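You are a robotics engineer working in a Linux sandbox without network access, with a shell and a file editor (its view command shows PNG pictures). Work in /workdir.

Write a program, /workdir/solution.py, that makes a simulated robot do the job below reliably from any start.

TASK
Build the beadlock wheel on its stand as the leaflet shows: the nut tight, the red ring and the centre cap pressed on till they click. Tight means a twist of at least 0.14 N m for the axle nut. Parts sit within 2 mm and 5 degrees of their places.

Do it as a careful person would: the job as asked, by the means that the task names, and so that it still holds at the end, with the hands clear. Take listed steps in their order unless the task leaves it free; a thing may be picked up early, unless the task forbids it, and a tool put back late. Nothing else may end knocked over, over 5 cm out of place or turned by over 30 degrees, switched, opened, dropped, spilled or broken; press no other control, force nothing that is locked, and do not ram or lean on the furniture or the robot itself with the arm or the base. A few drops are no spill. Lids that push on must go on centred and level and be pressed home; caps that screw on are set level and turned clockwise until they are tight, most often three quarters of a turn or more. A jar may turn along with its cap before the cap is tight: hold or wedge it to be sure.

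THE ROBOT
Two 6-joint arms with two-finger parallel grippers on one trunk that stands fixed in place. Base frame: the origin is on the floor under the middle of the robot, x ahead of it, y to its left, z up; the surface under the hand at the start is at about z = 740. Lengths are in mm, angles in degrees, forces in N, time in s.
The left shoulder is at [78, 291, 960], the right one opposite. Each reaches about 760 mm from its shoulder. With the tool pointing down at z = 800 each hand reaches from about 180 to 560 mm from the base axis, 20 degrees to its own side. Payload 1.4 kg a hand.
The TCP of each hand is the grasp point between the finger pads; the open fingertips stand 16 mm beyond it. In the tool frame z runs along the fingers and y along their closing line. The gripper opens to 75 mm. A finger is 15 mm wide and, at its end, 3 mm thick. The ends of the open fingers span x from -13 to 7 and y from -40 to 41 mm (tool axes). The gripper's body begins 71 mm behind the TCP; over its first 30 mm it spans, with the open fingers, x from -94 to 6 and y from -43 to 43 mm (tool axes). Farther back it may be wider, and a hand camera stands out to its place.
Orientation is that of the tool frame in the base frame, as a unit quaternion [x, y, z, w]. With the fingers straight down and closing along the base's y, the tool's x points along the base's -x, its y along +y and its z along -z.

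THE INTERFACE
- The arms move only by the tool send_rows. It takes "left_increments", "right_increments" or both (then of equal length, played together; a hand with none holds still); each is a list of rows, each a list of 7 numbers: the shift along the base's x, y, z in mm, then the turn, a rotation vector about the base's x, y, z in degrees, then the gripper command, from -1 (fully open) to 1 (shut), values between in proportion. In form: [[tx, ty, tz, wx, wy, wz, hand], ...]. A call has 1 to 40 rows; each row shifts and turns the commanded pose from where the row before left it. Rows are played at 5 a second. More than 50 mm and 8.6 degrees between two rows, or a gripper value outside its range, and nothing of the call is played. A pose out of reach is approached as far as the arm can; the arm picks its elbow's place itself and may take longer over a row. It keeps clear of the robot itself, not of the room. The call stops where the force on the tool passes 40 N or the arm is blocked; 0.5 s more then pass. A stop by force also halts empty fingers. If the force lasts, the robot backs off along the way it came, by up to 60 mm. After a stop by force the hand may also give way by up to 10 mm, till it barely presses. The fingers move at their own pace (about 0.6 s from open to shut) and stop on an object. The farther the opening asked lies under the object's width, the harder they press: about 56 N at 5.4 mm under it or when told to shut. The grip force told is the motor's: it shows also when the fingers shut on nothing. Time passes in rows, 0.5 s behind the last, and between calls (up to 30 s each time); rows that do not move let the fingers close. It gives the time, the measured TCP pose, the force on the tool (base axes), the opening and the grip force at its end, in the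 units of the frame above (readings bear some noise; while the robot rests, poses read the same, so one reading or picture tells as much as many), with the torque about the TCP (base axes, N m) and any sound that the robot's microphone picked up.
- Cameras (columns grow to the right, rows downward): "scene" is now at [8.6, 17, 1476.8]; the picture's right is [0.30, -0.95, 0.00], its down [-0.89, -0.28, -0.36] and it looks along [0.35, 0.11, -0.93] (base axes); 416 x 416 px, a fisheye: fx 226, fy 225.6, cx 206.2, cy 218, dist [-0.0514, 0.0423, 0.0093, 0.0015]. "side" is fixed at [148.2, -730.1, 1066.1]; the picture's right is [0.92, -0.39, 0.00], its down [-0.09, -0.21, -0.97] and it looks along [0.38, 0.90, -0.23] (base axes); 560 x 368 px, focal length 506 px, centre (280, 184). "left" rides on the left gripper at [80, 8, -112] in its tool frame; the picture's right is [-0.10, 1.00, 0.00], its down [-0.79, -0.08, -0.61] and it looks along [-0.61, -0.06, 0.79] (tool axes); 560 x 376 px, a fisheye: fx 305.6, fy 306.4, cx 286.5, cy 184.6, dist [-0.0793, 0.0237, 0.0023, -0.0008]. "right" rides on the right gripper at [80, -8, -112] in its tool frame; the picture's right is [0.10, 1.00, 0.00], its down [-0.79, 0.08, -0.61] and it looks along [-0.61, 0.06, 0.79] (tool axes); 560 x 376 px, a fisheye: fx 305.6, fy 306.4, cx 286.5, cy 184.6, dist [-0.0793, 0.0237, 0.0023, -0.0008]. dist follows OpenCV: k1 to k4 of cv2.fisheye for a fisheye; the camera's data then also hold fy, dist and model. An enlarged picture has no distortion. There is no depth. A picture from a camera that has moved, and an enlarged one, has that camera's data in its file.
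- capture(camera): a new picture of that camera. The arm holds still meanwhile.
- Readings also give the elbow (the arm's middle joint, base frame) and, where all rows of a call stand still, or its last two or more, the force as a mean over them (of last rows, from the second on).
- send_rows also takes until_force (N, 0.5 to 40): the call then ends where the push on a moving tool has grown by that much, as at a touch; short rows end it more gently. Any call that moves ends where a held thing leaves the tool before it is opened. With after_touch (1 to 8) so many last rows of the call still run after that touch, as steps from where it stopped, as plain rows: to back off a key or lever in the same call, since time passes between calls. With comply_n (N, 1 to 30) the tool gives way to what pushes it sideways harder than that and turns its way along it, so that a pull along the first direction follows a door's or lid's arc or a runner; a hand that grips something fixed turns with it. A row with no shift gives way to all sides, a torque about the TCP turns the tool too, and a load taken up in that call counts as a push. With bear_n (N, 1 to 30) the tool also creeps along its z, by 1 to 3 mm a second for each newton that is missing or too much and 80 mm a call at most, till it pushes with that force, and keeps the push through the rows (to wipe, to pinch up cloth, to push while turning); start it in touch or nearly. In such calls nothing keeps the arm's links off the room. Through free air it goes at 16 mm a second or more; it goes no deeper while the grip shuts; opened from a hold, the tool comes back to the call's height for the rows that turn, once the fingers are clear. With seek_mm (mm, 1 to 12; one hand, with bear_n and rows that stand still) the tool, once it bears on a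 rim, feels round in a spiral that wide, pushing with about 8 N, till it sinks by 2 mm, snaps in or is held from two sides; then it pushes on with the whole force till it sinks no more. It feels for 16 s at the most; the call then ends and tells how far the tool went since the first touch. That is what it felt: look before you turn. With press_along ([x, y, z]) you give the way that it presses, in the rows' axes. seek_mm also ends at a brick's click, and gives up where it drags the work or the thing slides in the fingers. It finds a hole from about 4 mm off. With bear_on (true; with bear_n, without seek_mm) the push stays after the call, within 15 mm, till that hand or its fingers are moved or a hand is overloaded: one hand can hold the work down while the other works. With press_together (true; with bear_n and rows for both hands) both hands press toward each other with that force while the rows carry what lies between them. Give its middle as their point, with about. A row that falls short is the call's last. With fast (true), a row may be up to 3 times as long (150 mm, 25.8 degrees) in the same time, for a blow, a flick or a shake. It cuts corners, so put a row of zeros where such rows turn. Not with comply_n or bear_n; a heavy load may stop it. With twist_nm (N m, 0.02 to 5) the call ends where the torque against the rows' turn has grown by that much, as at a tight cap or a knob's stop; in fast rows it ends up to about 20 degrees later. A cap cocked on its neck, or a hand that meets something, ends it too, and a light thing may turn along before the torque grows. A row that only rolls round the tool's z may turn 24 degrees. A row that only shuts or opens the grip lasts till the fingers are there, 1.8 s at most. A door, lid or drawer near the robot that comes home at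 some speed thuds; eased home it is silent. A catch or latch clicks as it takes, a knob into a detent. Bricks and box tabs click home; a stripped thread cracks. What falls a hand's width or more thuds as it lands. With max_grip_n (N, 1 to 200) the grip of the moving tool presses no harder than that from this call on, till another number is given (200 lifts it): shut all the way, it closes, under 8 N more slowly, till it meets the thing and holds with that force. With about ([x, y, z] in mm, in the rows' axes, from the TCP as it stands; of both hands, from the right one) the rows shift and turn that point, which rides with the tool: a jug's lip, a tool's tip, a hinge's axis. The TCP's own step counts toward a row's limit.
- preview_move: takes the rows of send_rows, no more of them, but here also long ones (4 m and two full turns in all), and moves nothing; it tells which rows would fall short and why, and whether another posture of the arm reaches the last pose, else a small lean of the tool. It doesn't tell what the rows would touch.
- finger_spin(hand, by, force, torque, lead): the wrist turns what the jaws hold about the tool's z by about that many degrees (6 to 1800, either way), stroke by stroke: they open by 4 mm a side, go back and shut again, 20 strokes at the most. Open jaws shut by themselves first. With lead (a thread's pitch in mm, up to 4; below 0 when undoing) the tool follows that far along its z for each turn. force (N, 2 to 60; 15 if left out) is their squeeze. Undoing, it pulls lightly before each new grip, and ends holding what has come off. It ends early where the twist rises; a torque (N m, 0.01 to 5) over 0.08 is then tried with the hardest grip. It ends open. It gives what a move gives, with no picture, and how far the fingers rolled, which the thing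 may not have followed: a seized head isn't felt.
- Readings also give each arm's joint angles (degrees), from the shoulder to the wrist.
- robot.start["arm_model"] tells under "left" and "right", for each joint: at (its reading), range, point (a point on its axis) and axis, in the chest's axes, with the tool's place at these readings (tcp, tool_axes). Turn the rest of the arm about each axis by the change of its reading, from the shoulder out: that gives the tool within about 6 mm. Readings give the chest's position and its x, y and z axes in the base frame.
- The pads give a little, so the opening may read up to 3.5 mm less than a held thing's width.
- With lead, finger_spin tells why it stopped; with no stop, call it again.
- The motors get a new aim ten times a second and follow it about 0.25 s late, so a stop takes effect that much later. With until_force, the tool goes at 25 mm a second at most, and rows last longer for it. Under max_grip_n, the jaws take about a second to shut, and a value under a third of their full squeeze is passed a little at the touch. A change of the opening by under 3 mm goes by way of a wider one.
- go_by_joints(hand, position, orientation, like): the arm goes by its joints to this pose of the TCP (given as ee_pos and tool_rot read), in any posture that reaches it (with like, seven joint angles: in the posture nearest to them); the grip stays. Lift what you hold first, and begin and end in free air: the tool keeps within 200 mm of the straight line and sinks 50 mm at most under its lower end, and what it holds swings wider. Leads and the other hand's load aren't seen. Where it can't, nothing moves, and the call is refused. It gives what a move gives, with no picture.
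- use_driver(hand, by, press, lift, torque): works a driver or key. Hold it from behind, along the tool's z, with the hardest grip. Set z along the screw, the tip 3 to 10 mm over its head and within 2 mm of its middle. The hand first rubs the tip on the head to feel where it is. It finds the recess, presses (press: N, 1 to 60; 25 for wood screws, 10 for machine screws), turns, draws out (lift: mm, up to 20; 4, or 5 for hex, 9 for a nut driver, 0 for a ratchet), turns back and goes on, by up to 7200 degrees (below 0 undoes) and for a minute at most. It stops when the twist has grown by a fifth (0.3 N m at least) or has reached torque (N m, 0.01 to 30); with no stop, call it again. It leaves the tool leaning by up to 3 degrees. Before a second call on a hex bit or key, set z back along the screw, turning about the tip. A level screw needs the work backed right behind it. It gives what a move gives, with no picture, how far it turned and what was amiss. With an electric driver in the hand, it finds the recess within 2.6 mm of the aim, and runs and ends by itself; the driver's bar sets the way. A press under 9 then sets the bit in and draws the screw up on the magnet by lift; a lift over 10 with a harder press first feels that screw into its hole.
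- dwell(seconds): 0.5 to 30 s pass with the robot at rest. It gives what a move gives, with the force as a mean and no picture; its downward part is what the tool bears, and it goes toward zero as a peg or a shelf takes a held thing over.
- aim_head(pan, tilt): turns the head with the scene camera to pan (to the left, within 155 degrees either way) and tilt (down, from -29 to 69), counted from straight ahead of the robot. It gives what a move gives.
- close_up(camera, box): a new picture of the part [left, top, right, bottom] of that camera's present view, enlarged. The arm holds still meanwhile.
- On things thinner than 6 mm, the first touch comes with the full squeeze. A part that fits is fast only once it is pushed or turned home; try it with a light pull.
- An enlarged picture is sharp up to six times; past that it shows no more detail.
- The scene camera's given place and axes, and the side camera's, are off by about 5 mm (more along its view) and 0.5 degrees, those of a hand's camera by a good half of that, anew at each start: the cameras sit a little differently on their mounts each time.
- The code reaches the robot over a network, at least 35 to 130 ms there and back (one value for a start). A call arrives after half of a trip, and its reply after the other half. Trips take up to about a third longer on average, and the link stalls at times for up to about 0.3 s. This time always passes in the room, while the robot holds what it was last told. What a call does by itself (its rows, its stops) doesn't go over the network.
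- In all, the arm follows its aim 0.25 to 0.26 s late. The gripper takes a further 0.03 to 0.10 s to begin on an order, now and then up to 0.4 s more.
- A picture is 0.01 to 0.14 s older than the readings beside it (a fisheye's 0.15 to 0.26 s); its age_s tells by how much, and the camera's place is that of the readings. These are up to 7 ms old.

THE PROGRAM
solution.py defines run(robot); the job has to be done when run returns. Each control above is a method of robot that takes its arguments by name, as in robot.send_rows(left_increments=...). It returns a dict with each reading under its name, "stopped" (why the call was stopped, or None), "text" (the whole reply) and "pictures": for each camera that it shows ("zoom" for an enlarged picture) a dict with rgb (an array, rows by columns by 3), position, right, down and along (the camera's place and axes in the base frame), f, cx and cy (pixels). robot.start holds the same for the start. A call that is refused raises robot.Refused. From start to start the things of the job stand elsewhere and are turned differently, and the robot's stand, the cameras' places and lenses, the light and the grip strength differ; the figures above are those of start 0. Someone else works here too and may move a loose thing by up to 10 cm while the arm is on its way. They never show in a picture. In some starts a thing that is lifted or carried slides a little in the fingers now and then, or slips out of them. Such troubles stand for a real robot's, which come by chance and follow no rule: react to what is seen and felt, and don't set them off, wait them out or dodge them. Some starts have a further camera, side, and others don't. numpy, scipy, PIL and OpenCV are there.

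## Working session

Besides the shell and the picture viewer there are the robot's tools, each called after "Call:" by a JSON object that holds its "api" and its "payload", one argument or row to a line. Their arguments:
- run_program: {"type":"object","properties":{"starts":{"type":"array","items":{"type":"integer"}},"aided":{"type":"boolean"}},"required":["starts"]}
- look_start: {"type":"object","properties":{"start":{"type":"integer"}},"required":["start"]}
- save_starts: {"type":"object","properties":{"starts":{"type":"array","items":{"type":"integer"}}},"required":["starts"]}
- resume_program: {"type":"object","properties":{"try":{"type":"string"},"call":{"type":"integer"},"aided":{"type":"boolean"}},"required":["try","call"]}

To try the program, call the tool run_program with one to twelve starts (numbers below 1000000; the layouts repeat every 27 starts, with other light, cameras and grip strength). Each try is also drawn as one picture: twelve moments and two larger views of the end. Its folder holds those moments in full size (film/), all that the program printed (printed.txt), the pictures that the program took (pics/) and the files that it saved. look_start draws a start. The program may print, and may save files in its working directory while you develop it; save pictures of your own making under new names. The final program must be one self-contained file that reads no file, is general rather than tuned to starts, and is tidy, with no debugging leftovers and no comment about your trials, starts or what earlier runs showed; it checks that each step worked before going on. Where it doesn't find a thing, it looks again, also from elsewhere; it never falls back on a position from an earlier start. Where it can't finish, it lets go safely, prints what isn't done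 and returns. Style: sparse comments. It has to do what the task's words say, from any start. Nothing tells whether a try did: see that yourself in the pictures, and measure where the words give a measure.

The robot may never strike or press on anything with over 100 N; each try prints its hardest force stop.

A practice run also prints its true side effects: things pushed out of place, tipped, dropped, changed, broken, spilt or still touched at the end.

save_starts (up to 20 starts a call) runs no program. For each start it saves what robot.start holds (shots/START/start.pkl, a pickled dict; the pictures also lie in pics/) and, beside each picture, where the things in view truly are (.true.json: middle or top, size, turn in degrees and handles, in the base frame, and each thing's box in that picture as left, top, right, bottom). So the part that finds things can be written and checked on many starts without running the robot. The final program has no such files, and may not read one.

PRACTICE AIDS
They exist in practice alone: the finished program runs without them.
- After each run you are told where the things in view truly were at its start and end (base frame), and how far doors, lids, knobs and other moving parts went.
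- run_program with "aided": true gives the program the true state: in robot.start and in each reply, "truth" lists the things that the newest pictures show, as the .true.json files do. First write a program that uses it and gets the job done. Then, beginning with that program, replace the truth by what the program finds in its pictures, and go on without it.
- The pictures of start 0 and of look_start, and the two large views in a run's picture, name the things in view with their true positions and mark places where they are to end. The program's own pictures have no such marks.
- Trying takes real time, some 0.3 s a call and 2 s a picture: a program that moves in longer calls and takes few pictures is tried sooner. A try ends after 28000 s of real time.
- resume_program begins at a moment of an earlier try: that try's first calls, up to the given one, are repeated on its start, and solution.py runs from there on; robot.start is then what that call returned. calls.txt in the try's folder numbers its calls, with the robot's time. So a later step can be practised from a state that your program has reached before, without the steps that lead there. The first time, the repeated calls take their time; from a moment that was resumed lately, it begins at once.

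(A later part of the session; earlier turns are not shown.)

```bash
cd /workdir && cat bench.py sight.py parts.py
```

```text
class Eyes:
    """Finds things with the hand cameras, which are placed in the room by the mat's grid."""

    def __init__(self, robot, room):
        self.robot, self.room = robot, room
        self.mat, self.anchored = None, []

    def survey(self):
        """Finds the stand and as many parts as it can with the head camera."""
        room, pics = self.room, []
        self.robot.aim_head(pan=10, tilt=58)
        head = Cam(self.robot.capture(camera="scene")["pictures"]["scene"])
        for x, y in itertools.product((300, 600), (-290, -40, 210, 480)):
            u, v = (int(c) for c in np.clip(head.pixels([x, y, TABLE]), 50, len(head.rgb) - 50))
            pics.append(Picture(self.robot.close_up(camera="scene", box=[u - 50, v - 50, u + 50, v + 50])["pictures"]["zoom"]))
        heading = grid_heading(pics)
        stand, score = search(pics, STAND, np.array([450, 80, TABLE]), 480, yaws=(heading, heading + 90))
        note("survey", heading, stand and stand.p, stand and stand.yaw, score)
        if score < 0.3:
            return False
        room.stand = self.mat = stand @ Pose([0, 0, 0], turn([0, 0, 180 * (stand.R[0, 0] < 0)]))
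        for shape in (RING, NUT, TYRE, BACK, FRONT, BRASS, CAP, HUB):
            pose, score = search(pics, shape, stand.p, 330, room)
            note("   ", pose and pose.p, score)
            if score > (0.3 if shape is HUB else 0.38):
                room.places[shape] = pose
        return True

    def snap(self, arm, point, size):
        """An enlarged hand picture, about `size` mm wide at a point."""
        cam = arm.lens.placed(arm.tool @ arm.mount)
        h, w = cam.rgb.shape[:2]
        half = int(np.clip(size / 2 * cam.f[0] / np.linalg.norm(point - cam.p), 47, h / 2 - 1))
        u, v = (int(c) for c in np.clip(cam.pixels(point), half, [w - half, h - half]))
        pic = Picture(self.robot.close_up(camera=arm.side, box=[u - half, v - half, u + half, v + half])["pictures"]["zoom"])
        pic.mount = arm.mount @ (arm.told @ arm.nominal).inv() @ pic.pose
        pic.mark_fingers(pic.mount, arm.gap)
        dump(pic, arm, self)
        return pic.placed(arm.tool @ pic.mount)

    def fit_fingers(self, arm):
        """Finds how the camera sits on the hand by the outline of the open fingers."""
        pic = self.snap(arm, arm.tool.p, 150)
        pic, pic.hand = pic.placed(pic.mount), None
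        lines = [(FINGER_OUTLINE + [0, arm.gap / 2, 0]) * [1, side, 1] for side in (-1, 1)]
        fingers = Shape([(0, 0), (1, 0), (1, 1)], [], marks=np.vstack([segment(a, b, 0.5) for c in lines for a, b in zip(c, c[1:])]))
        _, uv, normal = pic.visible(fingers, Pose([0, 0, 0]))
        px = pic.f[0] / 150
        fits = [refine(pic, fingers, Pose(pic.R @ np.r_[shift / px, 0]), [4, 4, 4, 0.2, 0.2, 0.2], widths=COARSE_TO_FINE)
                for shift, _ in pic.slides(uv, normal, 9 * px)]
        pose, score = max(fits, key=lambda fit: fit[1])
        note("fingers", pose.p, score)
        if score > 0.55:
            arm.mount = arm.mount.shifted(-pose.p)
        return score > 0.55

    def covered(self, pic, arm):
        """The pixels where known things hide the mat."""
        room, mask = self.room, pic.hand[2].copy()
        hulls = [room.stand.at(list(itertools.product((-59, 59), (-66, 66), (0, 13))))]
        bodies = [*room.places.items(), *room.stacked(), *[(shape, arm.tool @ pose) for shape, pose in arm.holding]]
        hulls += [pose.at(np.vstack([circle(shape.radius + 3, z, gap=20)[:, :3] for z in (0, shape.height)])) for shape, pose in bodies]
        for pts in hulls:
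            if ((pts - pic.p) @ pic.R[:, 2]).min() > 10:
                cv2.fillConvexPoly(mask, cv2.convexHull(pic.pixels(pts).round().astype(np.int32)), 1)
        return mask > 0

    def wide_views(self, arm):
        """Wide hand pictures: the middle of the view, then its sides, first the one toward the stand."""
        cam = arm.lens.placed(arm.tool @ arm.mount)
        middle, *sides = cam.p + 200 * cam.rays([(286, 130), (170, 130), (400, 130)])
        yield self.snap(arm, middle, 400)
        for point in sorted(sides, key=lambda point: np.linalg.norm(point - self.room.stand.p)):
            yield self.snap(arm, point, 150)

    def by_grid(self, pic, arm):
        found = grid_pose(pic, self.mat, self.covered(pic, arm))
        if found is None or np.trace(found[1][:3, :3]) > 2.0 ** 2:
            return None
        return found[0], found[1] + np.diag([0.1, 0.1, 0.1, 0.03, 0.03, 0.03]) ** 2

    def anchor(self, arm):
        """Ties an arm to the mat's squares by the stand."""
        room = self.room
        arm.cal.come_to(arm.q)
        for wide in self.wide_views(arm):
            found = self.by_grid(wide, arm)
            if not found:
                continue
            seen, noise = found
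            close = self.snap(arm, room.stand.at([0, 0, 25]), 230)
            close = close.placed(seen @ wide.pose.inv() @ close.pose)
            stand, score = find_upright(close, STAND, room.stand, 45, count=5)
            note("anchor", wide.pose.to(seen), stand.p - room.stand.p, stand.yaw, score)
            if score < 0.35:
                continue
            shift = (room.stand.p - stand.p) * [1, 1, 0]
            if self.anchored:
                shift = self.mat.R @ (np.round(shift @ self.mat.R / PITCH) * PITCH)
            else:
                self.mat = self.mat.shifted(shift)
            if arm.cal.learn(arm.q, wide.mount, seen.shifted(shift), noise):
                room.stand = stand.shifted(shift)
                self.anchored.append(arm)
                return True
        return False

    def learn_from(self, pic, arm):
        found = self.by_grid(pic, arm)
        if not found:
            return False
        seen, noise = found
        weight = np.linalg.inv(arm.cal.spread(arm.q, seen.p) + noise)
        options = [seen.shifted(self.mat.R @ [i * PITCH, j * PITCH, 0]) for i in (-1, 0, 1) for j in (-1, 0, 1)]
        seen = min(options, key=lambda pose: pic.pose.to(pose) @ weight @ pic.pose.to(pose))
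        note("   fix", pic.pose.to(seen), round(pic.pose.to(seen) @ weight @ pic.pose.to(seen)), np.sqrt(np.diag(noise)[:3]))
        return arm.cal.learn(arm.q, pic.mount, seen, noise)

    def fix(self, arm):
        """Finds where the hand truly is."""
        arm.cal.come_to(arm.q)
        for pic in self.wide_views(arm):
            self.learn_from(pic, arm)
            if arm.cal.spread(arm.q, arm.tool.p)[2, 2] < 0.4 ** 2:
                return
        note("WEAK FIX", arm.cal.spread(arm.q, arm.tool.p)[2, 2] ** .5)

    def locate(self, arm, shape, pose, reach):
        """The pose of an upright part on the table near where it is thought to be, or None."""
        pic = self.snap(arm, pose.at([0, 0, shape.height / 2]), 2 * (shape.radius + reach) + 16)
        others = [(other, at) for other, at in self.room.places.items() if other is not shape] + self.room.stacked()
        pose, score = find_upright(pic, shape, pose, reach, others)
        note("   locate", pose.p, pose.yaw, score, has_colour(pic, shape, pose))
        show("locate", pic, [(shape, pose)], others)
        return pose if score > 0.3 else None

    def sees(self, arm, point):
        cam = arm.lens.placed(arm.tool @ arm.mount)
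        u, v = cam.pixels(point)
        return 70 < u < 490 and 15 < v < 200 and np.linalg.norm(point - cam.p) < 1.9 * (cam.p[2] - TABLE)

    def look_round(self, arm, shape, point):
        """Searches the table round a point for a part."""
        pic = self.snap(arm, point, 190 + 2 * shape.radius)
        pose, score = search([pic], shape, point, 105, self.room)
        note("look round", point, None if pose is None else pose.p, score)
        return self.locate(arm, shape, pose, 8) if score > 0.3 else None

    def in_grip(self, arm, shape, pose):
        """Measures how a part that still stands on its ground lies between the shut fingers."""
        self.fix(arm)
        pic = self.snap(arm, pose.at([0, 0, shape.height / 2]), 2 * min(shape.radius, 40) + 50)
        across = arm.tool.R[:, 1]
        if shape is not TYRE:
            pose = pose.shifted(across * (across @ (arm.tool.p - pose.at([0, 0, shape.height / 2]))))
        seen, score = fit_near(pic, shape, [pose], pose, [2, 2, 0.02, 1, 1, 5] if shape is not TYRE else [3, 3, 2, 5, 5, 0], (), 4)
        note("   grip", pose.to(seen), score)
        show("grip", pic, [(shape, seen)])
        arm.taken = arm.tool.inv() @ (seen if score > 0.3 else pose)
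        arm.holding = [(shape, arm.taken)]

    def in_hand(self, pic, arm, others=(), settled=True):
        """Brings the pose of the held part in the tool's frame up to date. Gives the fit's score."""
        (shape, held), tool = arm.holding[0], pic.pose @ pic.mount.inv()
        pose, pinch = tool @ held, tool.at([0, 0, 9])
        best = fit_near(pic, shape, [pose], pose, [0.6, 0.4, 0.5, 0.8, 1.2, 1], others, 2, tool.R)
        if shape is TYRE:
            turns = [(a, b, 0) for a in range(-40, 41, 8) for b in (-8, 0, 8)] if not settled else [(4, 0, 0), (-4, 0, 0)]
        else:
            turns = [(0, b, 0) for b in ((-20, -10, 10, 20) if not settled else (-7, 7))]
        guesses = [pose] + [pose.turned(tool.R @ a, pinch) for a in turns]
        loose = fit_near(pic, shape, guesses, None, [4, 3, 4, 6, 6, 6] if shape is TYRE else [1, 1, 1, 2, 6, 6], others, 8, tool.R)
        note("   hand", held.to(tool.inv() @ best[0]), best[1], held.to(tool.inv() @ loose[0]), loose[1])
        pose, score = loose if loose[1] > best[1] + 0.05 else best
        if shape is not TYRE:
            # One picture tells little of depth, so the gripped spot is taken to slide straight down only.
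            first = tool @ arm.taken
            spot = [0, 0, np.clip(first.local(pinch)[2], 0, shape.height)]
            ray = pose.at(spot) - pic.p
            pose = pose.shifted(ray * ((first.at(spot) - pose.at(spot))[:2] @ ray[:2]) / (ray[:2] @ ray[:2]))
            note("      since grip", first.to(pose))
        show("held", pic, [(shape, pose)], others)
        if score > 0.25:
            arm.holding = [(shape, tool.inv() @ pose)]
        return score

    def felt_at(self, arm, higher):
        """Moves the held part's pose along the line of sight, where touch shows it to be higher than it seemed."""
        shape, held = arm.holding[0]
        ray = held.p - arm.mount.p
        shift = ray * higher / (arm.tool.R @ ray)[2]
        arm.taken, arm.holding = arm.taken.shifted(shift), [(shape, held.shifted(shift))]
        note("felt", shift)

    def at_stand(self, arm):
        """One look at the stand and at what the hand holds over it: the stand's pose as this arm sees it, or None."""
        room = self.room
        pic = self.snap(arm, room.stand.at([0, 0, 45]), 175)
        arm.cal.come_to(arm.q)
        sure = self.learn_from(pic, arm)
        pic = pic.placed(arm.tool @ pic.mount)
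        if arm.holding:
            self.in_hand(pic, arm, room.stacked())
        others = [(shape, arm.tool @ pose) for shape, pose in arm.holding]
        stack = Group([(STAND, Pose([0, 0, 0])), *room.built])
        stand, score = fit_near(pic, stack, [room.stand], room.stand, [3, 3, 0.2, 0.05, 0.05, 1] if sure else [3, 3, 1, 0.2, 0.2, 1], others, 8)
        if sure:
            still = refine(pic, stack, room.stand, [0.2, 0.2, 0.1, 0.02, 0.02, 0.1], others, widths=COARSE_TO_FINE[2:])
            note("   still", room.stand.to(still[0]), still[1], room.stand.to(stand), score)
            if score < max(still[1] + 0.08, 0.35):
                stand, score = still
            else:
                room.stand = stand
        note("   stand", room.stand.to(stand), score, sure)
        show("stand", pic, [(stack, stand)], others)
        return stand if score > 0.25 else None


def has_colour(pic, shape, pose):
    own = pic.colour(pose.at(np.vstack([circle(r, z, gap=6)[:, :3] for r, z in SKINS[shape]])))
    ground = pic.colour(pose.at(circle(90 if shape is STAND else max(shape.radius + 12, 32), 0, gap=6)[:, :3]))
    if own is None or ground is None:
        return False
    red, blue, bright = own[0] - own[1], own[2] - own[1], own.mean() - ground.mean()
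    plain = abs(red) < 0.25 and abs(blue) < 0.25
    return {STAND: blue - red > 0.1 and bright < -0.1, NUT: red < -0.35 and blue > 0.3, RING: red > 0.7,
            BRASS: blue < -0.45 and 0 < red < 0.55, HUB: plain and bright > -0.7, FRONT: plain and bright > -0.6
            }.get(shape, plain and bright < -0.3)


def grid_heading(pics):
    """The way that the mat's lines run, up to quarter turns."""
    places, along = [], []
    for pic in pics:
        _, normals, uv = ridge_points(pic)
        places.append(pic.on_plane(uv, TABLE))
        along.append(np.cross(normals @ pic.R.T, UP))
    places, along = np.vstack(places), np.vstack(along)
    along /= np.linalg.norm(along, axis=1, keepdims=True)

    def order(heading):
        return np.prod([abs(np.exp(2j * np.pi / PITCH * places[np.abs(along @ e) < 0.25] @ e).sum())
                        for e in turn([0, 0, heading]).T[:2]])

    return max(np.arange(-50, 40, 0.25), key=order)


def search(pics, shape, centre, reach, room=None, yaws=(0,)):
    """The best match for an upright part within `reach` of `centre`, where the room has space for it: pose and score."""
    peaks = []
    for pic, yaw in itertools.product(pics, yaws):
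        stride = 0.13 * np.linalg.norm(centre - pic.p)
        steps = np.arange(-np.round(reach / stride), np.round(reach / stride) + 1) * stride
        for dx, dy in itertools.product(steps, steps):
            pose = Pose([centre[0] + dx, centre[1] + dy, TABLE], turn([0, 0, yaw]))
            middle = pose.at([0, 0, min(shape.height / 2, 15)])
            depth = (middle - pic.p) @ pic.R[:, 2]
            if np.hypot(dx, dy) > reach + stride / 2 or depth < 60 or not pic.within(pic.pixels(middle), 12):
                continue
            _, uv, normal = pic.visible(shape, pose, marks=shape in (STAND, HUB))
            if len(uv) < 40:
                continue
            for shift, merit in pic.slides(uv, normal, 0.8 * stride * pic.f[0] / depth, 3):
                trial = pose.shifted(pic.on_plane(pic.pixels(middle) + shift, middle[2]) - middle)
                if np.linalg.norm((trial.p - centre)[:2]) < reach and (room is None or room.may_hold(shape, trial.p)):
                    peaks.append((merit, pic, trial))
    peaks = [(merit * (1 + has_colour(pic, shape, trial)), pic, trial)
             for merit, pic, trial in sorted(peaks, key=lambda peak: -peak[0])[:80] if pic.shows(shape, trial)]
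    best, tried = (None, 0.0), []
    for _, pic, trial in sorted(peaks, key=lambda peak: -peak[0]):
        if len(tried) < (8 if shape is HUB else 5) and not any(pic is a and np.linalg.norm(b.to(trial)) < 6 for a, b in tried):
            tried.append((pic, trial))
            pose, score = find_upright(pic, shape, trial, 6, count=2)
            best = max(best, (pose, score - 0.2 * (not has_colour(pic, shape, pose))), key=lambda fit: fit[1])
    return best


def upright_edges(flats, z0, z1):
    return np.vstack([segment(c, c + [0, 0, z1 - z0]) for c in hex_corners(flats, z0)])


def plate_edges(x, y, z):
    return np.vstack([segment([s * x, 6 - y, z], [s * x, y - 6, z], 3) for s in (-1, 1)]
                     + [segment([6 - x, s * y, z], [x - 6, s * y, z], 3) for s in (-1, 1)])


HUB = Shape([(3.3, 0), (11, 0), (11, 2.5), (7, 2.5), (7, 35.5), (3.3, 35.5)],
            [(11.1, 0.1), (10.8, 2.3), (3.5, 35.5)], [((11, 0), (11, 2.3))],
            np.vstack([hexagon(13.5, 35.3), hexagon(14, 2.7), upright_edges(14, 3, 35)]), sixfold=True, hex_above=2.5)
BACK = Shape([(7.5, 0), (28, 0), (28, 4), (25.6, 4), (25.6, 9), (23.9, 11), (21.9, 11), (21.9, 13.5), (20.4, 15), (7.5, 15)],
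             [(28, 0.3), (28, 3.8), (25.6, 9), (23.9, 11), (21.9, 13.5), (20.4, 15)], [((28, 0), (28, 4))],
             np.vstack([hexagon(14.4, 15), six_holes(14, 3.5, 15, 30)]), sixfold=True)
TYRE = Shape([(25.8, 3), (38, 0), (49, 5), (53, 14), (53, 30), (49, 39), (38, 44), (25.8, 41)], [(25.8, 41), (25.8, 3)])
BRASS = Shape([(22.2, 0), (25.35, 0), (25.35, 26), (22.2, 26)],
              [(25.3, 0.7), (25.3, 25.1), (22.2, 25.1), (22.2, 0.7)], [((25.35, 0.7), (25.35, 25))])
FRONT = Shape([(7.5, 0), (20.4, 0), (21.9, 1.5), (21.9, 12), (25.6, 14), (25.6, 17), (28, 17), (28, 21), (21.7, 21), (21.7, 23.9),
               (20.6, 25), (19.4, 25), (18.3, 18), (7.5, 18)],
              [(21.9, 1.5), (25.6, 14), (28, 17.3), (27.8, 20.4), (21.7, 23.9), (19.4, 25), (18.3, 18)], [((21.9, 1.5), (21.9, 11))],
              np.vstack([hexagon(14.4, 18), six_holes(14, 3.5, 18, 30)]), sixfold=True)
NUT = Shape([(3, 0), (10, 0), (10, 11.2), (9.2, 12), (6, 12), (6, 15.9), (4.9, 17), (3, 17)],
            [(9.8, 0.6), (9.6, 11.6), (6, 15.9), (3.4, 17)], [((9.9, 0.6), (9.9, 11.2)), ((6, 12), (6, 15.9))])
RING = Shape([(22.3, 0), (29, 0), (29, 6.2), (28.2, 7), (23.1, 7), (22.3, 6.2)],
             [(29, 0.8), (29, 6.2), (22.3, 6.2), (22.3, 0.8)], [((29, 0.8), (29, 6.2))])
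CAP = Shape([(0, 0), (9.5, 0), (9.5, 8.7), (7.4, 11), (0, 11)], [(9.5, 0.3), (9.5, 8.7), (7.4, 11)], [((9.5, 0.3), (9.5, 8.7))])
AXLE = Shape([(0, 12), (9, 12), (9, 24.5), (3, 25), (3, 71.6), (1.7, 73), (0, 73)],
             [(9, 12.5), (8.8, 24.5), (1.8, 72.8)], [((9, 13), (9, 24.3)), ((3, 25), (3, 71.5))])
STAND = Shape(AXLE.section, AXLE.rings, AXLE.walls, np.vstack([plate_edges(52.95, 59.8, 12), plate_edges(54.4, 61.35, 11.45)]))

FINGER_OUTLINE = np.array([(8.6, 6.2, -16.4), (8.3, 5.7, -13.3), (5.55, 2.8, 14.5), (5.4, 1.9, 15.8), (5.55, 0, 14.5),
                           (-3.2, 0, 15), (-6.7, 0, 13.3), (-17.7, 0, 0.8)])
FINGER = np.array([(15.5, -6, 5.5, 2.5), (13, -8, 5.6, 3), (1, -17.7, 7, 4.5), (-14, -28, 8.4, 6), (-28, -36, 9.7, 12),
                   (-42, -44, 11.5, 18), (-50, -55, 12, 22), (-71, -94, 12, 22)])  # z, x from, x to, thickness

NAMES = {HUB: "hub", BACK: "back rim half", TYRE: "tyre", BRASS: "brass ring", FRONT: "front rim half",
         NUT: "nut", RING: "red ring", CAP: "cap"}
SKINS = {HUB: [(5.2, 35.5), (2, 26), (2, 15)], BACK: [(9.5, 15), (19, 15)], TYRE: [(33, 43), (44, 42)], BRASS: [(23.8, 26)],
         FRONT: [(25, 21), (9.5, 18)], NUT: [(8, 12), (7, 8)], RING: [(23.8, 7), (27.6, 7)], CAP: [(4, 11)], STAND: [(30, 12), (45, 12)]}
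```

```bash
cd /workdir && cat model.py grid.py; ls runs | tail -8
```

```text
def circle(r, z, centre=(0, 0), gap=1.2):
    a = np.linspace(0, 2 * np.pi, int(np.clip(2 * np.pi * r / gap, 20, 110)), endpoint=False)
    return np.c_[centre[0] + r * np.cos(a), centre[1] + r * np.sin(a), np.full(len(a), z), -np.sin(a), np.cos(a), 0 * a]


def segment(a, b, gap=1.0):
    a, b = np.array(a, float), np.array(b, float)
    n = max(2, int(np.linalg.norm(b - a) / gap))
    t = (np.arange(n) + 0.5) / n
    return np.c_[a + np.outer(t, b - a), np.tile(unit(b - a), (n, 1))]


def hex_corners(flats, z):
    a = np.radians(np.arange(6) * 60)
    return np.c_[flats / np.sqrt(3) * np.cos(a), flats / np.sqrt(3) * np.sin(a), np.full(6, z)]


def hexagon(flats, z, gap=0.6):
    c = hex_corners(flats, z)
    return np.vstack([segment(c[i - 1], c[i], gap) for i in range(6)])


def six_holes(pitch_r, r, z, phase):
    return np.vstack([circle(r, z, pitch_r * np.array([np.cos(a), np.sin(a)])) for a in np.radians(np.arange(6) * 60 + phase)])


class Shape:
    """A turned part: its section (r, z), the circles and walls that show as edges, and edges that turn with it."""

    def __init__(self, section, rings, walls=(), marks=None, sixfold=False, hex_above=None):
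        self.section = np.array(section, float)
        self.radius, self.height = self.section.max(0)
        self.rings, self.walls, self.sixfold, self.hex_above = rings, walls, sixfold, hex_above
        self.marks = np.zeros((0, 6)) if marks is None else marks
        self.solid = np.zeros((int(self.height * 5) + 8, int(self.radius * 5) + 8), np.uint8)
        cv2.fillPoly(self.solid, [np.round((self.section + [0, 0.6]) * 5 * 16).astype(np.int32)], 1, shift=4)
        self.solid = cv2.erode(self.solid, np.ones((3, 3), np.uint8)).astype(bool)

    def inside(self, pts):
        r, z = np.hypot(pts[..., 0], pts[..., 1]), pts[..., 2]
        if self.hex_above is not None:
            x, y = np.abs(pts[..., 0]), np.abs(pts[..., 1])
            r = np.where((z > self.hex_above) & (r > 5), np.maximum(y, 0.866 * x + 0.5 * y), r)
        i = np.clip(z * 5 + 3.5, 0, self.solid.shape[0] - 1).astype(int)
        return self.solid[i, np.minimum(r * 5 + 0.5, self.solid.shape[1] - 1).astype(int)]

    def hides(self, pose, pts, eye):
        a, e = pose.local(pts), pose.local(eye)
        d = e - a
        d /= np.linalg.norm(d, axis=1, keepdims=True)
        mid = np.array([0, 0, self.height / 2]) - a
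        along = (mid * d).sum(1)
        span = self.radius ** 2 + self.height ** 2 / 4 - (mid * mid).sum(1) + along ** 2
        near = np.nonzero(span > 0)[0]
        half = np.sqrt(span[near])
        lo, hi = np.maximum(along[near] - half, 0.4), np.maximum(along[near] + half, 0.4)
        t = lo[:, None] + (hi - lo)[:, None] * np.linspace(0, 1, 70) ** 1.5
        out = np.zeros(len(a), bool)
        out[near] = self.inside(a[near, None] + t[..., None] * d[near, None]).any(1)
        return out

    def edges(self, pose, eye, marks=True):
        out = [circle(r, z) for r, z in self.rings]
        e = pose.local(eye)
        for (r0, z0), (r1, z1) in self.walls:
            reach = r0 + (r1 - r0) / (z1 - z0) * (e[2] - z0)
            if abs(reach) < np.hypot(e[0], e[1]):
                for side in (-1, 1):
                    a = np.arctan2(e[1], e[0]) + side * np.arccos(reach / np.hypot(e[0], e[1]))
                    out.append(segment([r0 * np.cos(a), r0 * np.sin(a), z0], [r1 * np.cos(a), r1 * np.sin(a), z1], 0.8))
        out = np.vstack(out + [self.marks] * marks)
        return pose.at(out[:, :3]), out[:, 3:] @ pose.R.T


class Group:
    """Parts that stand on one another, seen as one body; only the first one's marks are used."""

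    def __init__(self, members):
        self.members, self.height = members, 100

    def edges(self, pose, eye, marks=True):
        found = [shape.edges(pose @ at, eye, i == 0) for i, (shape, at) in enumerate(self.members)]
        return tuple(np.vstack(column) for column in zip(*found))

    def hides(self, pose, pts, eye):
        return np.any([shape.hides(pose @ at, pts, eye) for shape, at in self.members], axis=0)


class Picture(Cam):
    """A picture with its colour gradients."""

    def __init__(self, pic):
        super().__init__(pic)
        g = cv2.GaussianBlur(np.log(self.rgb.astype(np.float32) + 12), (0, 0), 0.9)
        self.gx, self.gy = cv2.Sobel(g, -1, 1, 0, scale=1 / 8), cv2.Sobel(g, -1, 0, 1, scale=1 / 8)
        self.hand = None

    def sample(self, image, uv):
        uv = uv.astype(np.float32)
        return cv2.remap(image, uv[..., 0], uv[..., 1], cv2.INTER_LINEAR, borderMode=cv2.BORDER_REPLICATE)

    def mark_fingers(self, mount, gap):
        mask, cam = np.zeros(self.rgb.shape[:2], np.uint8), self.placed(mount)
        for side in (-1, 1):
            corners = [[(x, side * (gap / 2 + y), z) for x in xs for y in (0, t)] for z, *xs, t in FINGER]
            for a, b in zip(corners, corners[1:]):
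                cv2.fillConvexPoly(mask, cv2.convexHull(cam.pixels(a + b).round().astype(np.int32)), 1)
        self.hand = mount.inv(), gap, cv2.dilate(mask, np.ones((7, 7), np.uint8))

    def behind_fingers(self, pts, uv):
        if self.hand is None or not len(pts):
            return np.zeros(len(pts), bool)
        tool, gap, mask = self.hand
        aside = np.abs((self.pose @ tool).local(pts)[:, 1])
        return (mask[uv[:, 1].astype(int), uv[:, 0].astype(int)] > 0) & ((aside > gap / 2 - 0.6) | (gap < 12))

    def within(self, uv, margin=3):
        return ((uv > margin) & (uv < np.array(self.rgb.shape[1::-1]) - 1 - margin)).all(-1)

    def in_view(self, pts):
        uv = self.pixels(pts)
        ok = self.within(uv) & ((pts - self.p) @ self.R[:, 2] > 5)
        ok[ok] = ~self.behind_fingers(pts[ok], uv[ok])
        return uv, ok

    def shows(self, shape, pose):
        return self.in_view(shape.edges(pose, self.p)[0])[1].mean() > 0.7

    def colour(self, pts):
        uv, ok = self.in_view(pts)
        return np.median(np.log(self.sample(self.rgb, uv[ok, None])[:, 0] + 6.0), 0) if ok.mean() > 0.3 else None

    def visible(self, shape, pose, others=(), marks=True):
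        pts, dirs = shape.edges(pose, self.p, marks)
        uv, ok = self.in_view(pts)
        for body, where in [(shape, pose), *others]:
            ok[ok] = ~body.hides(where, pts[ok], self.p)
        t = self.pixels(pts[ok] + 0.05 * dirs[ok]) - uv[ok]
        t /= np.linalg.norm(t, axis=1, keepdims=True) + 1e-12
        return pts[ok], uv[ok], np.c_[-t[:, 1], t[:, 0]]

    def crossings(self, uv, normal, span):
        """The four best edges met along each normal: their offsets in pixels and their clearness."""
        s = np.arange(-span, span + 0.1, 0.5)
        at = uv[:, None] + s[:, None] * normal[:, None]
        gx, gy = self.sample(self.gx, at), self.sample(self.gy, at)
        nx, ny = normal[:, 0, None, None], normal[:, 1, None, None]
        m = np.linalg.norm(gx * nx + gy * ny, axis=2)
        aside = np.linalg.norm(gy * nx - gx * ny, axis=2)
        a, b, c = m[:, :-2], m[:, 1:-1], m[:, 2:]
        clear = np.maximum(b - 2 * aside[:, 1:-1], 0) * ((b > a) & (b >= c))
        clear = clear ** 2 / (clear ** 2 + 0.03 ** 2) * (0.7 + 0.3 * np.tanh(b / 0.15))
        offset = s[1:-1] + 0.25 * (a - c) / np.minimum(a - 2 * b + c, -1e-6) * (clear > 0)
        top = np.argsort(-clear * (1 - 0.5 * np.abs(s[1:-1]) / span), axis=1)[:, :4]
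        return np.take_along_axis(offset, top, 1), np.take_along_axis(clear, top, 1)

    def edge_maps(self):
        """Twelve maps at half size, one for each way that an edge may run."""
        if not hasattr(self, "maps"):
            xx, yy, xy = ((a * b).sum(2) for a, b in ((self.gx, self.gx), (self.gy, self.gy), (self.gx, self.gy)))
            xx, yy, xy = (cv2.GaussianBlur(v, (0, 0), 0.8) for v in (xx, yy, xy))
            power = np.hypot(xx - yy, 2 * xy)
            ang = 0.5 * np.arctan2(2 * xy, xx - yy)
            clear = power / (power + 0.03 ** 2) * (0.7 + 0.3 * np.tanh(np.sqrt(power) / 0.15))
            self.maps = []
            for k in range(12):
                m = (clear * np.exp(6 * (np.cos(2 * (ang - k * np.pi / 12)) - 1))).astype(np.float32)
                m = cv2.resize(cv2.GaussianBlur(m, (0, 0), 1.0), None, fx=0.5, fy=0.5, interpolation=cv2.INTER_AREA)
                self.maps.append(m - 0.7 * cv2.blur(m, (21, 21)))
        return self.maps

    def slides(self, uv, normal, reach, count=3):
        """The shifts in pixels, at most `reach`, that lay an outline best on the picture's edges, with their merits."""
        n = int(min(reach / 2, 140)) + 1
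        maps = [np.pad(m, n) for m in self.edge_maps()]
        total = np.zeros((2 * n + 1, 2 * n + 1), np.float32)
        ways = np.round(np.arctan2(normal[:, 1], normal[:, 0]) / np.pi * 12).astype(int) % 12
        for (u, v), k in zip(np.round((uv - 0.5) / 2).astype(int), ways):
            total += maps[k][v:v + 2 * n + 1, u:u + 2 * n + 1]
        g = np.arange(-n, n + 1)
        total[np.hypot(*np.meshgrid(g, g)) > n] = -1e9
        v, u = np.nonzero((total == cv2.dilate(total, np.ones((5, 5), np.uint8))) & (total > -1e8))
        order = np.argsort(-total[v, u])[:count]
        return [(2.0 * np.array([u[i] - n, v[i] - n]), total[v[i], u[i]] / len(uv)) for i in order]


COARSE_TO_FINE = ((5, 4, 3), (3, 2.2, 1.6), (1.4, 1.0, 0.8, 0.8))


def refine(pic, shape, pose, doubt, others=(), marks=True, prior=None, frame=np.eye(3), widths=COARSE_TO_FINE[1:]):
    """Fits a pose to the edges; `doubt` is the freedom in mm and degrees about `frame`. Gives the pose and a score."""
    prior = prior or pose
    middle = [0, 0, shape.height / 2]
    scale = np.maximum(np.array(doubt, float), 1e-4)
    axes = np.kron(np.eye(2), frame) * scale
    score = 0.0
    for stage in widths:
        pts, uv, normal = pic.visible(shape, pose, others, marks)
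        if len(pts) < 20:
            return pose, 0.0
        offset, clear = pic.crossings(uv, normal, 3 * stage[0])
        centre = pose.at(middle)
        move = np.stack([((pic.pixels(pts + 0.05 * e) - uv) * normal).sum(1) / 0.05 for e in np.eye(3)], 1)
        J = np.c_[move, np.radians(np.cross(pts - centre, move))] @ axes
        away = np.linalg.solve(axes, np.r_[centre - prior.at(middle), turn_of(pose.R @ prior.R.T)])
        x = np.zeros(6)
        for width in np.repeat(stage, 3):
            res = offset - (J @ x)[:, None]
            like = clear * np.exp(-0.5 * (res / width) ** 2)
            w = like / (like.sum(1, keepdims=True) + 0.25) / (width ** 2 * 6)
            x += np.linalg.solve((J.T * w.sum(1)) @ J + np.eye(6), J.T @ (w * res).sum(1) - away - x)
        step = axes @ x
        pose = pose.turned(step[3:], centre).shifted(step[:3])
        score = (clear * np.exp(-0.5 * (offset - (J @ x)[:, None]) ** 2)).max(1).mean()
    return pose, float(score)


def best_yaw(pic, shape, pose, others=(), angles=np.arange(0, 60, 3)):
    """Turns a part about its axis till its hexagon and holes lie on edges."""
    only = copy.copy(shape)
    only.rings, only.walls = [], []
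    best = (-1, pose)
    for a in angles:
        trial = pose @ Pose([0, 0, 0], turn([0, 0, a]))
        _, uv, normal = pic.visible(only, trial, others)
        if len(uv) > 10:
            offset, clear = pic.crossings(uv, normal, 5)
            best = max(best, ((clear * np.exp(-0.5 * (offset / 1.5) ** 2)).max(1).mean(), trial), key=lambda b: b[0])
    return best[1]


def find_upright(pic, shape, pose, reach, others=(), count=3):
    """Looks for an upright part within `reach` mm of a pose, at that pose's height."""
    best = (pose, 0.0)
    for first in (True, False):
        middle = pose.at([0, 0, shape.height / 2])
        px = pic.f[0] / np.linalg.norm(middle - pic.p)
        _, uv, normal = pic.visible(shape, pose, others, marks=not shape.sixfold)
        if len(uv) < 20:
            return best
        for shift, _ in pic.slides(uv, normal, reach * px, count):
            trial = pose.shifted(pic.on_plane(pic.pixels(middle) + shift, middle[2]) - middle)
            if shape.sixfold:
                trial = best_yaw(pic, shape, refine(pic, shape, trial, [5, 5, 0, 0, 0, 0], others, marks=False)[0], others)
            trial, score = refine(pic, shape, trial, [5, 5, 0, 0, 0, 10 * (len(shape.marks) > 0)], others)
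            best = max(best, (trial, score), key=lambda b: b[1])
        if np.linalg.norm(best[0].p - pose.p) < 4:
            break
        pose, reach, count = best[0], 5, 2
    return best


def fit_near(pic, shape, poses, prior, doubt, others=(), reach=0.0, frame=np.eye(3)):
    """The best fit from several first guesses, each slid across the view by up to `reach` mm."""
    starts = []
    for pose in poses:
        _, uv, normal = pic.visible(shape, pose, others)
        px = pic.f[0] / np.linalg.norm(pose.at([0, 0, shape.height / 2]) - pic.p)
        if len(uv) > 20:
            starts += [(merit, pose.shifted(pic.R @ np.r_[shift / px, 0])) for shift, merit in pic.slides(uv, normal, reach * px, 2)]
    starts = [poses[0]] + [pose for _, pose in sorted(starts, key=lambda start: -start[0])[:1 + (len(poses) > 1) * 3]]
    fits = [refine(pic, shape, pose, doubt, others, prior=prior, frame=frame, widths=COARSE_TO_FINE) for pose in starts]
    return max(fits, key=lambda fit: fit[1])


PITCH = 20.0


def ridge_points(cam, sigma=1.0):
    """Sub-pixel points of thin pale lines on a greyish ground: their rays and the normals of their planes of sight."""
    rgb = cam.rgb.astype(np.float32)
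    g = cv2.GaussianBlur(np.log(rgb.mean(2) + 12), (0, 0), sigma)
    gy, gx = np.gradient(g)
    gxy, gxx = np.gradient(gx)
    gyy = np.gradient(gy, axis=0)
    half = np.hypot((gxx - gyy) / 2, gxy)
    low, high = (gxx + gyy) / 2 - half, (gxx + gyy) / 2 + half
    soft = cv2.GaussianBlur(g, (0, 0), 1.5)
    sy, sx = np.gradient(soft)
    sxy, sxx = np.gradient(sx)
    syy = np.gradient(sy, axis=0)
    a, b = cv2.GaussianBlur((sxx - syy) * half, (0, 0), 2), cv2.GaussianBlur(2 * sxy * half, (0, 0), 2)
    ang = 0.5 * np.arctan2(b, a) + np.pi / 2
    nx, ny = np.cos(ang), np.sin(ang)
    t = -(gx * nx + gy * ny) / np.minimum(low, -1e-6)
    ground = cv2.medianBlur(cam.rgb, 9).astype(np.float32) + 1
    spread = cv2.morphologyEx(np.log(ground.mean(2) + 12), cv2.MORPH_GRADIENT, np.ones((9, 9), np.uint8))
    ok = (np.abs(t) < 0.55) & (low < -0.0035) & (np.abs(high) < -0.6 * low) & (spread < 0.3)
    ok &= (ground[..., 2] > 0.85 * ground[..., 0]) & (ground[..., 2] < 1.6 * ground[..., 0]) & (ground.mean(2) > 22)
    ok[:4] = ok[-4:] = ok[:, :4] = ok[:, -4:] = False
    n, labels, stats, _ = cv2.connectedComponentsWithStats(ok.astype(np.uint8))
    ok &= (np.maximum(stats[:, 2], stats[:, 3]) >= 7)[labels]
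    v, u = np.nonzero(ok)
    uv = np.c_[u + t[ok] * nx[ok], v + t[ok] * ny[ok]]
    along = np.c_[-ny[ok], nx[ok]]
    rays = cam.rays(uv) @ cam.R
    normals = np.cross(rays, cam.rays(uv + along) @ cam.R)
    return rays, normals / np.linalg.norm(normals, axis=1, keepdims=True), uv


def grid_pose(cam, mat, covered, loose=8.0):
    """The camera's pose by the mat's grid, good up to whole squares, and its covariance."""
    rays, normals, uv = ridge_points(cam)
    p, R = mat.local(cam.p), mat.R.T @ cam.R
    keep = ((rays @ R.T)[:, 2] < -0.2) & ~covered[uv[:, 1].astype(int), uv[:, 0].astype(int)]
    rays, normals = rays[keep], normals[keep]
    if len(rays) < 200:
        return None
    for width in np.radians([loose, loose, 6, 5, 4, 3, 3, 2.5, 2.5, 2, 2, 2]):
        n, d = normals @ R.T, rays @ R.T
        off = np.abs(n[:, :2]) / np.sqrt(1 - d[:, :2] ** 2 + 1e-6)
        axis = off.argmin(1)
        w = np.exp(-0.5 * (off.min(1) / width) ** 2)
        e = np.eye(3)[axis]
        J = np.cross(n, e)
        step = np.linalg.solve((J.T * w) @ J + 2 * np.eye(3), -(J.T * w) @ (n * e).sum(1))
        R = turn(np.degrees(step)) @ R
    keep = off.min(1) < np.radians(9)
    rays, across = rays[keep], 1 - axis[keep]
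    idx = np.arange(len(rays))
    if min((across == 0).sum(), (across == 1).sum()) < 60:
        return None
    best = (-1,)
    pick = idx[:: max(1, len(idx) // 1200)]
    heights = p[2] + np.arange(-16, 16.1, 0.8)
    for tilt in itertools.product((-1.2, -0.6, 0, 0.6, 1.2), (-1.2, -0.6, 0, 0.6, 1.2), (-0.6, 0, 0.6)):
        d = rays[pick] @ (turn(tilt) @ R).T
        s = d[np.arange(len(pick)), across[pick]] / -d[:, 2]
        waves = np.exp(2j * np.pi / PITCH * np.outer(heights, s).astype(np.float32))
        sums = np.stack([waves[:, across[pick] == k].sum(1) for k in (0, 1)], 1)
        i = np.abs(sums).sum(1).argmax()
        if np.abs(sums[i]).sum() > best[0]:
            best = (np.abs(sums[i]).sum(), tilt, heights[i], -np.angle(sums[i]) / (2 * np.pi) * PITCH)
    R = turn(best[1]) @ R
    p = np.r_[p[:2] + (best[3] - p[:2] + PITCH / 2) % PITCH - PITCH / 2, best[2]]
    e = np.eye(3)[across]
    for width in (5, 4, 3, 2, 1.5, 1.2, 1, 0.8, 0.7, 0.6, 0.6):
        d = rays @ R.T
        reach = p[2] / -d[:, 2]
        s = p[across] + reach * d[idx, across]
        res = (s + PITCH / 2) % PITCH - PITCH / 2
        slope = e - np.outer(d[idx, across] / d[:, 2], UP)
        size = reach * np.linalg.norm(slope, axis=1) / cam.f[0]
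        J = np.c_[slope, np.cross(d, slope) * reach[:, None]] / size[:, None]
        res = res / size
        w = np.exp(-0.5 * (res / width) ** 2) * (size < 2.5)
        H = (J.T * w) @ J + 1e-3 * np.eye(6)
        step = np.linalg.solve(H, -(J.T * w) @ res)
        p, R = p + step[:3], turn(np.degrees(step[3:])) @ R
    good = (np.abs(res) < 0.8) & (size < 2.5)
    if good.sum() < max(150, 0.45 * (size < 2.5).sum()):
        return None
    p[:2] -= np.round((p - mat.local(cam.p))[:2] / PITCH) * PITCH
    axes = np.kron(np.diag([1, np.degrees(1)]), mat.R)
    return mat @ Pose(p, R), 4 * axes @ np.linalg.inv(H) @ axes.T
016_start2
017_start2
018_start2
019_start2
020_start10
020_start2
021_start1
021_start2
```

```bash
cd /workdir && ls runs/021_start1 | head -80; grep -v "fix\|   stand\|   hand\|still\|since" runs/021_start1/log.txt | cut -c1-220; cat runs/021_start1/printed.txt | tail -20
```

```text
01_locate.png
02_locate.png
03_locate.png
04_grip.png
05_held.png
06_held.png
07_stand.png
08_held.png
09_stand.png
100_locate.png
101_locate.png
102_locate.png
103_locate.png
104_locate.png
105_locate.png
106_locate.png
107_locate.png
108_locate.png
109_locate.png
10_held.png
110_locate.png
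111_locate.png
112_locate.png
113_locate.png
114_locate.png
115_locate.png
116_locate.png
117_locate.png
118_locate.png
119_locate.png
11_stand.png
120_locate.png
121_locate.png
122_locate.png
123_locate.png
124_locate.png
12_held.png
13_stand.png
14_held.png
15_stand.png
16_held.png
17_stand.png
18_held.png
19_stand.png
20_held.png
21_stand.png
22_held.png
23_stand.png
24_held.png
25_stand.png
26_held.png
27_stand.png
28_held.png
29_stand.png
30_held.png
31_stand.png
32_held.png
33_stand.png
34_held.png
35_stand.png
36_held.png
37_stand.png
38_held.png
39_stand.png
40_held.png
41_stand.png
42_held.png
43_stand.png
44_held.png
45_stand.png
46_held.png
47_stand.png
48_stand.png
49_placed.png
50_locate.png
51_locate.png
52_locate.png
53_grip.png
54_held.png
55_held.png
===== hub 2.0
plan 2.27 left [np.float64(-22.000000000000007), 10]
fingers [-1.92  1.51  2.28] 0.94
anchor [ 5.27  1.64 -0.94  1.9   2.1   0.09] [ 0.68 -7.24  0.  ] -44.94 0.71
   locate [376.61  61.54 740.  ] 158.49 0.54 True
plan 1.42 left [np.float64(-21.505508175161268), 10]
   locate [376.46  61.52 740.  ] 158.06 0.56 True
above [-2.39 -0.56 -0.5   0.3   0.24 -0.46]
   locate [376.48  61.42 740.  ] 157.88 0.53 True
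above [ 0.28  1.45  0.05  0.21  0.22 -0.3 ]
down [ 1.42  0.98  0.76  0.17  0.18 -0.14] [0.3 0.4 2.1]
gap 13.0 14 [ 0.9   0.95 -0.01  0.24  0.27 -0.18] [0.1 0.8 0.1]
   grip [ 0.1  -0.46  0.   -0.8  -0.11  0.41] 0.62
 rehearse [3.04 0.08 2.05] 0.95
 rehearse [-3.07 -0.86 -3.69] 0.32
 rehearse [ 3.03 -0.96  4.02] 0.77
 rehearse [ 0.69 -0.96 -2.19] 0.3
 rehearse [0.82 1.79 2.04] 0.41
 try [-1.09  1.42 73.29] 0.21 [ 4.3 -3.7  9.9] []
 rehearse [-5.62 -0.13 -3.31] 0.95
 rehearse [ 4.13 -0.16  1.72] 0.46
 rehearse [-2.18 -0.3  -3.84] 0.21
 rehearse [ 0.33 -0.14  2.32] 0.22
 try [-1.77 -0.24 73.5 ] 0.16 [-0.1 -0.3  5.3] []
 rehearse [ 0.43 -0.35  0.01] 0.2
 try [-1.97 -0.41 73.38] 0.62 [ 3.7 -4.4  8.7] []
 rehearse [ 1.87 -0.82  2.19] 0.79
 rehearse [ 0.59 -0.81 -1.02] 0.36
 rehearse [-0.35 -0.79 -3.72] 0.08
 rehearse [-0.16  1.85  3.15] 0.33
 rehearse [-1.53  0.73 -1.  ] 0.21
 try [ 0.16  0.35 66.72] 0.29 [0.3 0.1 1.1] []
lowered [-0.3  0.   6.2]
pressed [ 0.31 -0.11 35.02] [ 0.  -0.8  6.5]
placed [ 0.26  0.12 26.6 ] 0.12 0.86 0.62
hub [ 0.34  0.19 26.17] 137.05 0.57
===== back rim half 124.6
plan 4.35 left [np.float64(-33.37653485297848), 10]
   locate [471.15 163.44 740.  ] 15.34 0.74 True
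plan 4.31 left [np.float64(-33.35679673900532), 10]
   locate [471.37 163.35 740.  ] 15.29 0.73 True
above [-2.2   2.17 -1.32  0.43  0.45 -0.15]
   locate [471.36 163.33 740.  ] 15.16 0.72 True
above [ 1.74  1.04  0.43  0.48  0.45 -0.16]
down [ 0.   -1.23 -0.12  0.01  0.21  0.01] [3.1 0.  7.1]
gap 54.6 56 [-0.33 -0.98 -1.26  0.09  0.26  0.06] [-0.6 -0.1  1.4]
   grip [-0.06 -0.25  0.   -0.22 -0.24  0.24] 0.77
 rehearse [2.01 0.97 1.22] 0.35
 rehearse [-3.83  0.29 -3.45] 0.56
 rehearse [ 4.1  -1.08  4.28] 0.45
 rehearse [-1.14 -1.72 -3.61] 0.11
 rehearse [ 0.77 -1.53 -0.71] 0.37
 try [-1.07 -0.53 43.66] 0.16 [-1.9  2.7  1.7] []
lowered [ 0.1 -0.7  2. ]
pressed [-1.07 -0.33 17.77] [-1.   0.3  6.1]
placed [-0.19 -0.12 17.85] -0.18 0.42 0.66
===== tyre 209.0
plan 3.69 left [np.float64(19.011747039985465), -45]
   locate [590.19  42.22 740.  ] 92.0 0.6 True
plan 3.67 left [np.float64(19.084279715836704), -45]
   locate [590.02  42.29 740.  ] 92.0 0.61 True
above [-2.48  1.85 -3.39 -0.15  0.6  -0.14]
   locate [590.1   42.52 740.  ] 92.0 0.61 True
above [ 2.42  1.04  4.3  -0.23  0.11  0.  ]
   locate [590.    42.64 740.  ] 92.0 0.57 True
above [-1.   -0.24 -3.17 -0.26  0.11 -0.14]
   locate [590.1   42.98 740.  ] 92.0 0.51 True
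above [-0.65  0.05  0.5  -0.22 -0.23 -0.02]
down [ 2.49 -0.06  0.95  0.13 -0.17  0.01] [0.8 1.6 5.3]
gap 42.0 43 [ 1.6   0.44 -1.31  0.47  0.05  0.01] [-1.3  0.1 -0.2]
   grip [-1.06 -0.14  0.42 -0.   -0.28 -0.  ] 0.73
 rehearse [-1.84  3.19 -5.41] 1.56
 rehearse [ 0.01  1.59 -3.03] 1.38
 rehearse [ 0.97 -0.92  1.31] 1.35
 rehearse [ 1.52 -1.92 -3.56] 1.38
 rehearse [-3.07  1.64 -0.19] 1.86
 try [-0.93  0.58 23.74] 0.86 [1.  0.  2.9] []
 deeper [ 1.76  0.05 22.98] 0.6 [2.  0.2 1.1] []
lowered [ 0.9 -0.3  0.2]
pressed [ 1.59 -0.14 22.31] [-0.5  0.9  7.2]
placed [-0.19 -0.19 22.17] -0.02 0.2 0.28
===== brass ring 300.4
plan 6.13 left [np.float64(-103.81085272003264), 20]
   locate [235.81  10.11 740.  ] -152.0 0.77 True
plan 6.13 left [np.float64(-103.7410593733951), 20]
STOPPED left hand out of reach, approached as far as the arm can
   locate [235.6   10.29 740.  ] -152.0 0.67 True
above [-0.27  1.02 -6.45 -0.21  0.02 -0.07]
STOPPED left hand out of reach, approached as far as the arm can
   locate [235.54  11.13 740.  ] -152.0 0.77 True
above [ 4.8  -3.09 -1.89 -0.6  -0.9   0.14]
STOPPED left hand out of reach, approached as far as the arm can
   locate [235.61  10.01 740.  ] -152.0 0.62 True
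above [-4.78 -0.14  5.06  0.17 -0.36  0.1 ]
STOPPED left hand out of reach, approached as far as the arm can
   locate [236.17  10.22 740.  ] -152.0 0.69 True
above [-0.31 -0.52 -2.05 -0.28 -0.12 -0.07]
STOPPED left hand out of reach, approached as far as the arm can
down [  1.18  -1.58 -18.93  -0.7   -0.37  -0.32] [-0.2  2.4  1. ]
gap 0.2 50.7 [  1.41  -1.39 -18.89  -0.66  -0.39  -0.41] [0.1 1.6 1. ]
plan 6.13 left [np.float64(-103.67967110542227), 20]
   locate [236.     9.81 740.  ] -152.0 0.73 True
plan 6.13 left [np.float64(-103.73994907754019), 20]
STOPPED left hand out of reach, approached as far as the arm can
   locate [235.6   10.25 740.  ] -152.0 0.6 True
above [ 0.38  0.69 -7.16 -0.73 -0.29 -0.28]
STOPPED left hand out of reach, approached as far as the arm can
   locate [235.39  10.95 740.  ] -152.0 0.74 True
above [ 1.63 -1.17 -2.19 -0.36 -0.25 -0.09]
STOPPED left hand out of reach, approached as far as the arm can
   locate [235.58  10.18 740.  ] -152.0 0.61 True
above [ 0.57 -4.29  4.54 -0.6  -0.98 -0.07]
STOPPED left hand out of reach, approached as far as the arm can
   locate [235.69  10.47 740.  ] -152.0 0.77 True
above [-4.31  3.37  3.84 -0.33 -0.8  -0.04]
STOPPED left hand out of reach, approached as far as the arm can
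down [  1.24   0.04 -21.81  -0.4   -0.16  -0.16] [ 1.7  0.4 -0.4]
gap 0.0 50.7 [  1.64  -0.71 -21.48  -0.63  -0.14  -0.2 ] [ 1.1 -1.5 -0.3]
plan 6.13 left [np.float64(-103.7265332291982), 20]
   locate [235.97   9.84 740.  ] -152.0 0.77 True
plan 6.13 left [np.float64(-103.74156664282052), 20]
STOPPED left hand out of reach, approached as far as the arm can
   locate [235.64  10.52 740.  ] -152.0 0.69 True
above [  3.75  -3.63 -11.01  -0.98  -0.19  -0.14]
STOPPED left hand out of reach, approached as far as the arm can
   locate [235.83  10.98 740.  ] -152.0 0.71 True
above [ 3.14 -4.74 10.26 -1.95 -1.41  0.05]
   locate [235.8   10.26 740.  ] -152.0 0.75 True
above [-11.31  12.48   4.93   0.69   0.18  -0.01]
STOPPED left hand out of reach, approached as far as the arm can
   locate [235.78   8.73 740.  ] -152.0 0.44 True
above [-0.25 -2.75 -8.57  0.9   0.16 -0.1 ]
STOPPED left hand out of reach, approached as far as the arm can
down [  3.3   -4.54 -24.31  -0.16   0.05  -0.18] [-2.2  2.8  0.8]
gap 0.0 50.7 [  3.26  -4.48 -25.71  -0.49   0.04  -0.18] [0.4 0.2 1.4]
plan 6.13 left [np.float64(-103.86597475705054), 20]
   locate [236.23   9.5  740.  ] -152.0 0.73 True
plan 6.13 left [np.float64(-103.73386834537416), 20]
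STOPPED left hand out of reach, approached as far as the arm can
   locate [235.91  10.34 740.  ] -152.0 0.67 True
above [ 0.17  0.91 -5.31 -1.14 -0.02 -0.11]
STOPPED left hand out of reach, approached as far as the arm can
   locate [235.83  10.82 740.  ] -152.0 0.69 True
above [ 3.53 -3.    1.25 -1.16 -0.27 -0.1 ]
   locate [235.75  10.11 740.  ] -152.0 0.64 True
above [-5.04  1.15  6.44 -0.03 -0.42 -0.25]
STOPPED left hand out of reach, approached as far as the arm can
   locate [235.85  10.19 740.  ] -152.0 0.7 True
above [-0.69 -2.8  -2.52  0.02 -0.38 -0.31]
STOPPED left hand out of reach, approached as far as the arm can
down [  2.03   1.01 -23.12  -0.67  -0.    -0.07] [-0.2  0.3  1.1]
gap 0.0 50.7 [  2.17   0.88 -22.95  -0.78   0.02  -0.24] [-0.5  1.1  1.3]
plan 6.13 left [np.float64(-103.72834863012656), 20]
   locate [236.04   9.86 740.  ] -152.0 0.77 True
plan 6.13 left [np.float64(-103.73004189337915), 20]
STOPPED left hand out of reach, approached as far as the arm can
   locate [235.47  10.26 740.  ] -152.0 0.59 True
above [ 1.06 -1.45 -6.14 -1.13 -0.36 -0.61]
STOPPED left hand out of reach, approached as far as the arm can
   locate [234.4    3.16 740.  ] -152.0 0.33 True
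above [-2.25 -4.43 -5.09  0.34 -0.02  0.01]
STOPPED left hand out of reach, approached as far as the arm can
   locate [235.85   8.14 740.  ] -152.0 0.4 True
above [ 1.35 -1.48  1.73 -0.1  -0.56  0.04]
STOPPED left hand out of reach, approached as far as the arm can
   locate [235.88   9.07 740.  ] -152.0 0.44 True
above [-2.15  4.57  1.19 -0.24 -0.46  0.08]
STOPPED left hand out of reach, approached as far as the arm can
down [  1.65  -4.58 -10.63  -1.6   -0.62  -0.05] [ 2.7 -1.8 -1.9]
gap 0.0 50.7 [ -0.08  -4.56 -12.09  -1.57  -0.12  -0.28] [ 2.7 -1.4 -1.2]
Traceback (most recent call last):
  File "solution.py", line 1564, in run
    for step in STEPS[:5]: do(job,step)
                           ~~^^^^^^^^^^
  File "solution.py", line 1516, in do
    a=job.fetch(step);y=job.mount(a,step);job.inspect(a,step,y);return a
  File "solution.py", line 1372, in fetch
    raise Trouble("the %s could not be taken" % step.name)
<run_path>.Trouble: the brass ring could not be taken
```

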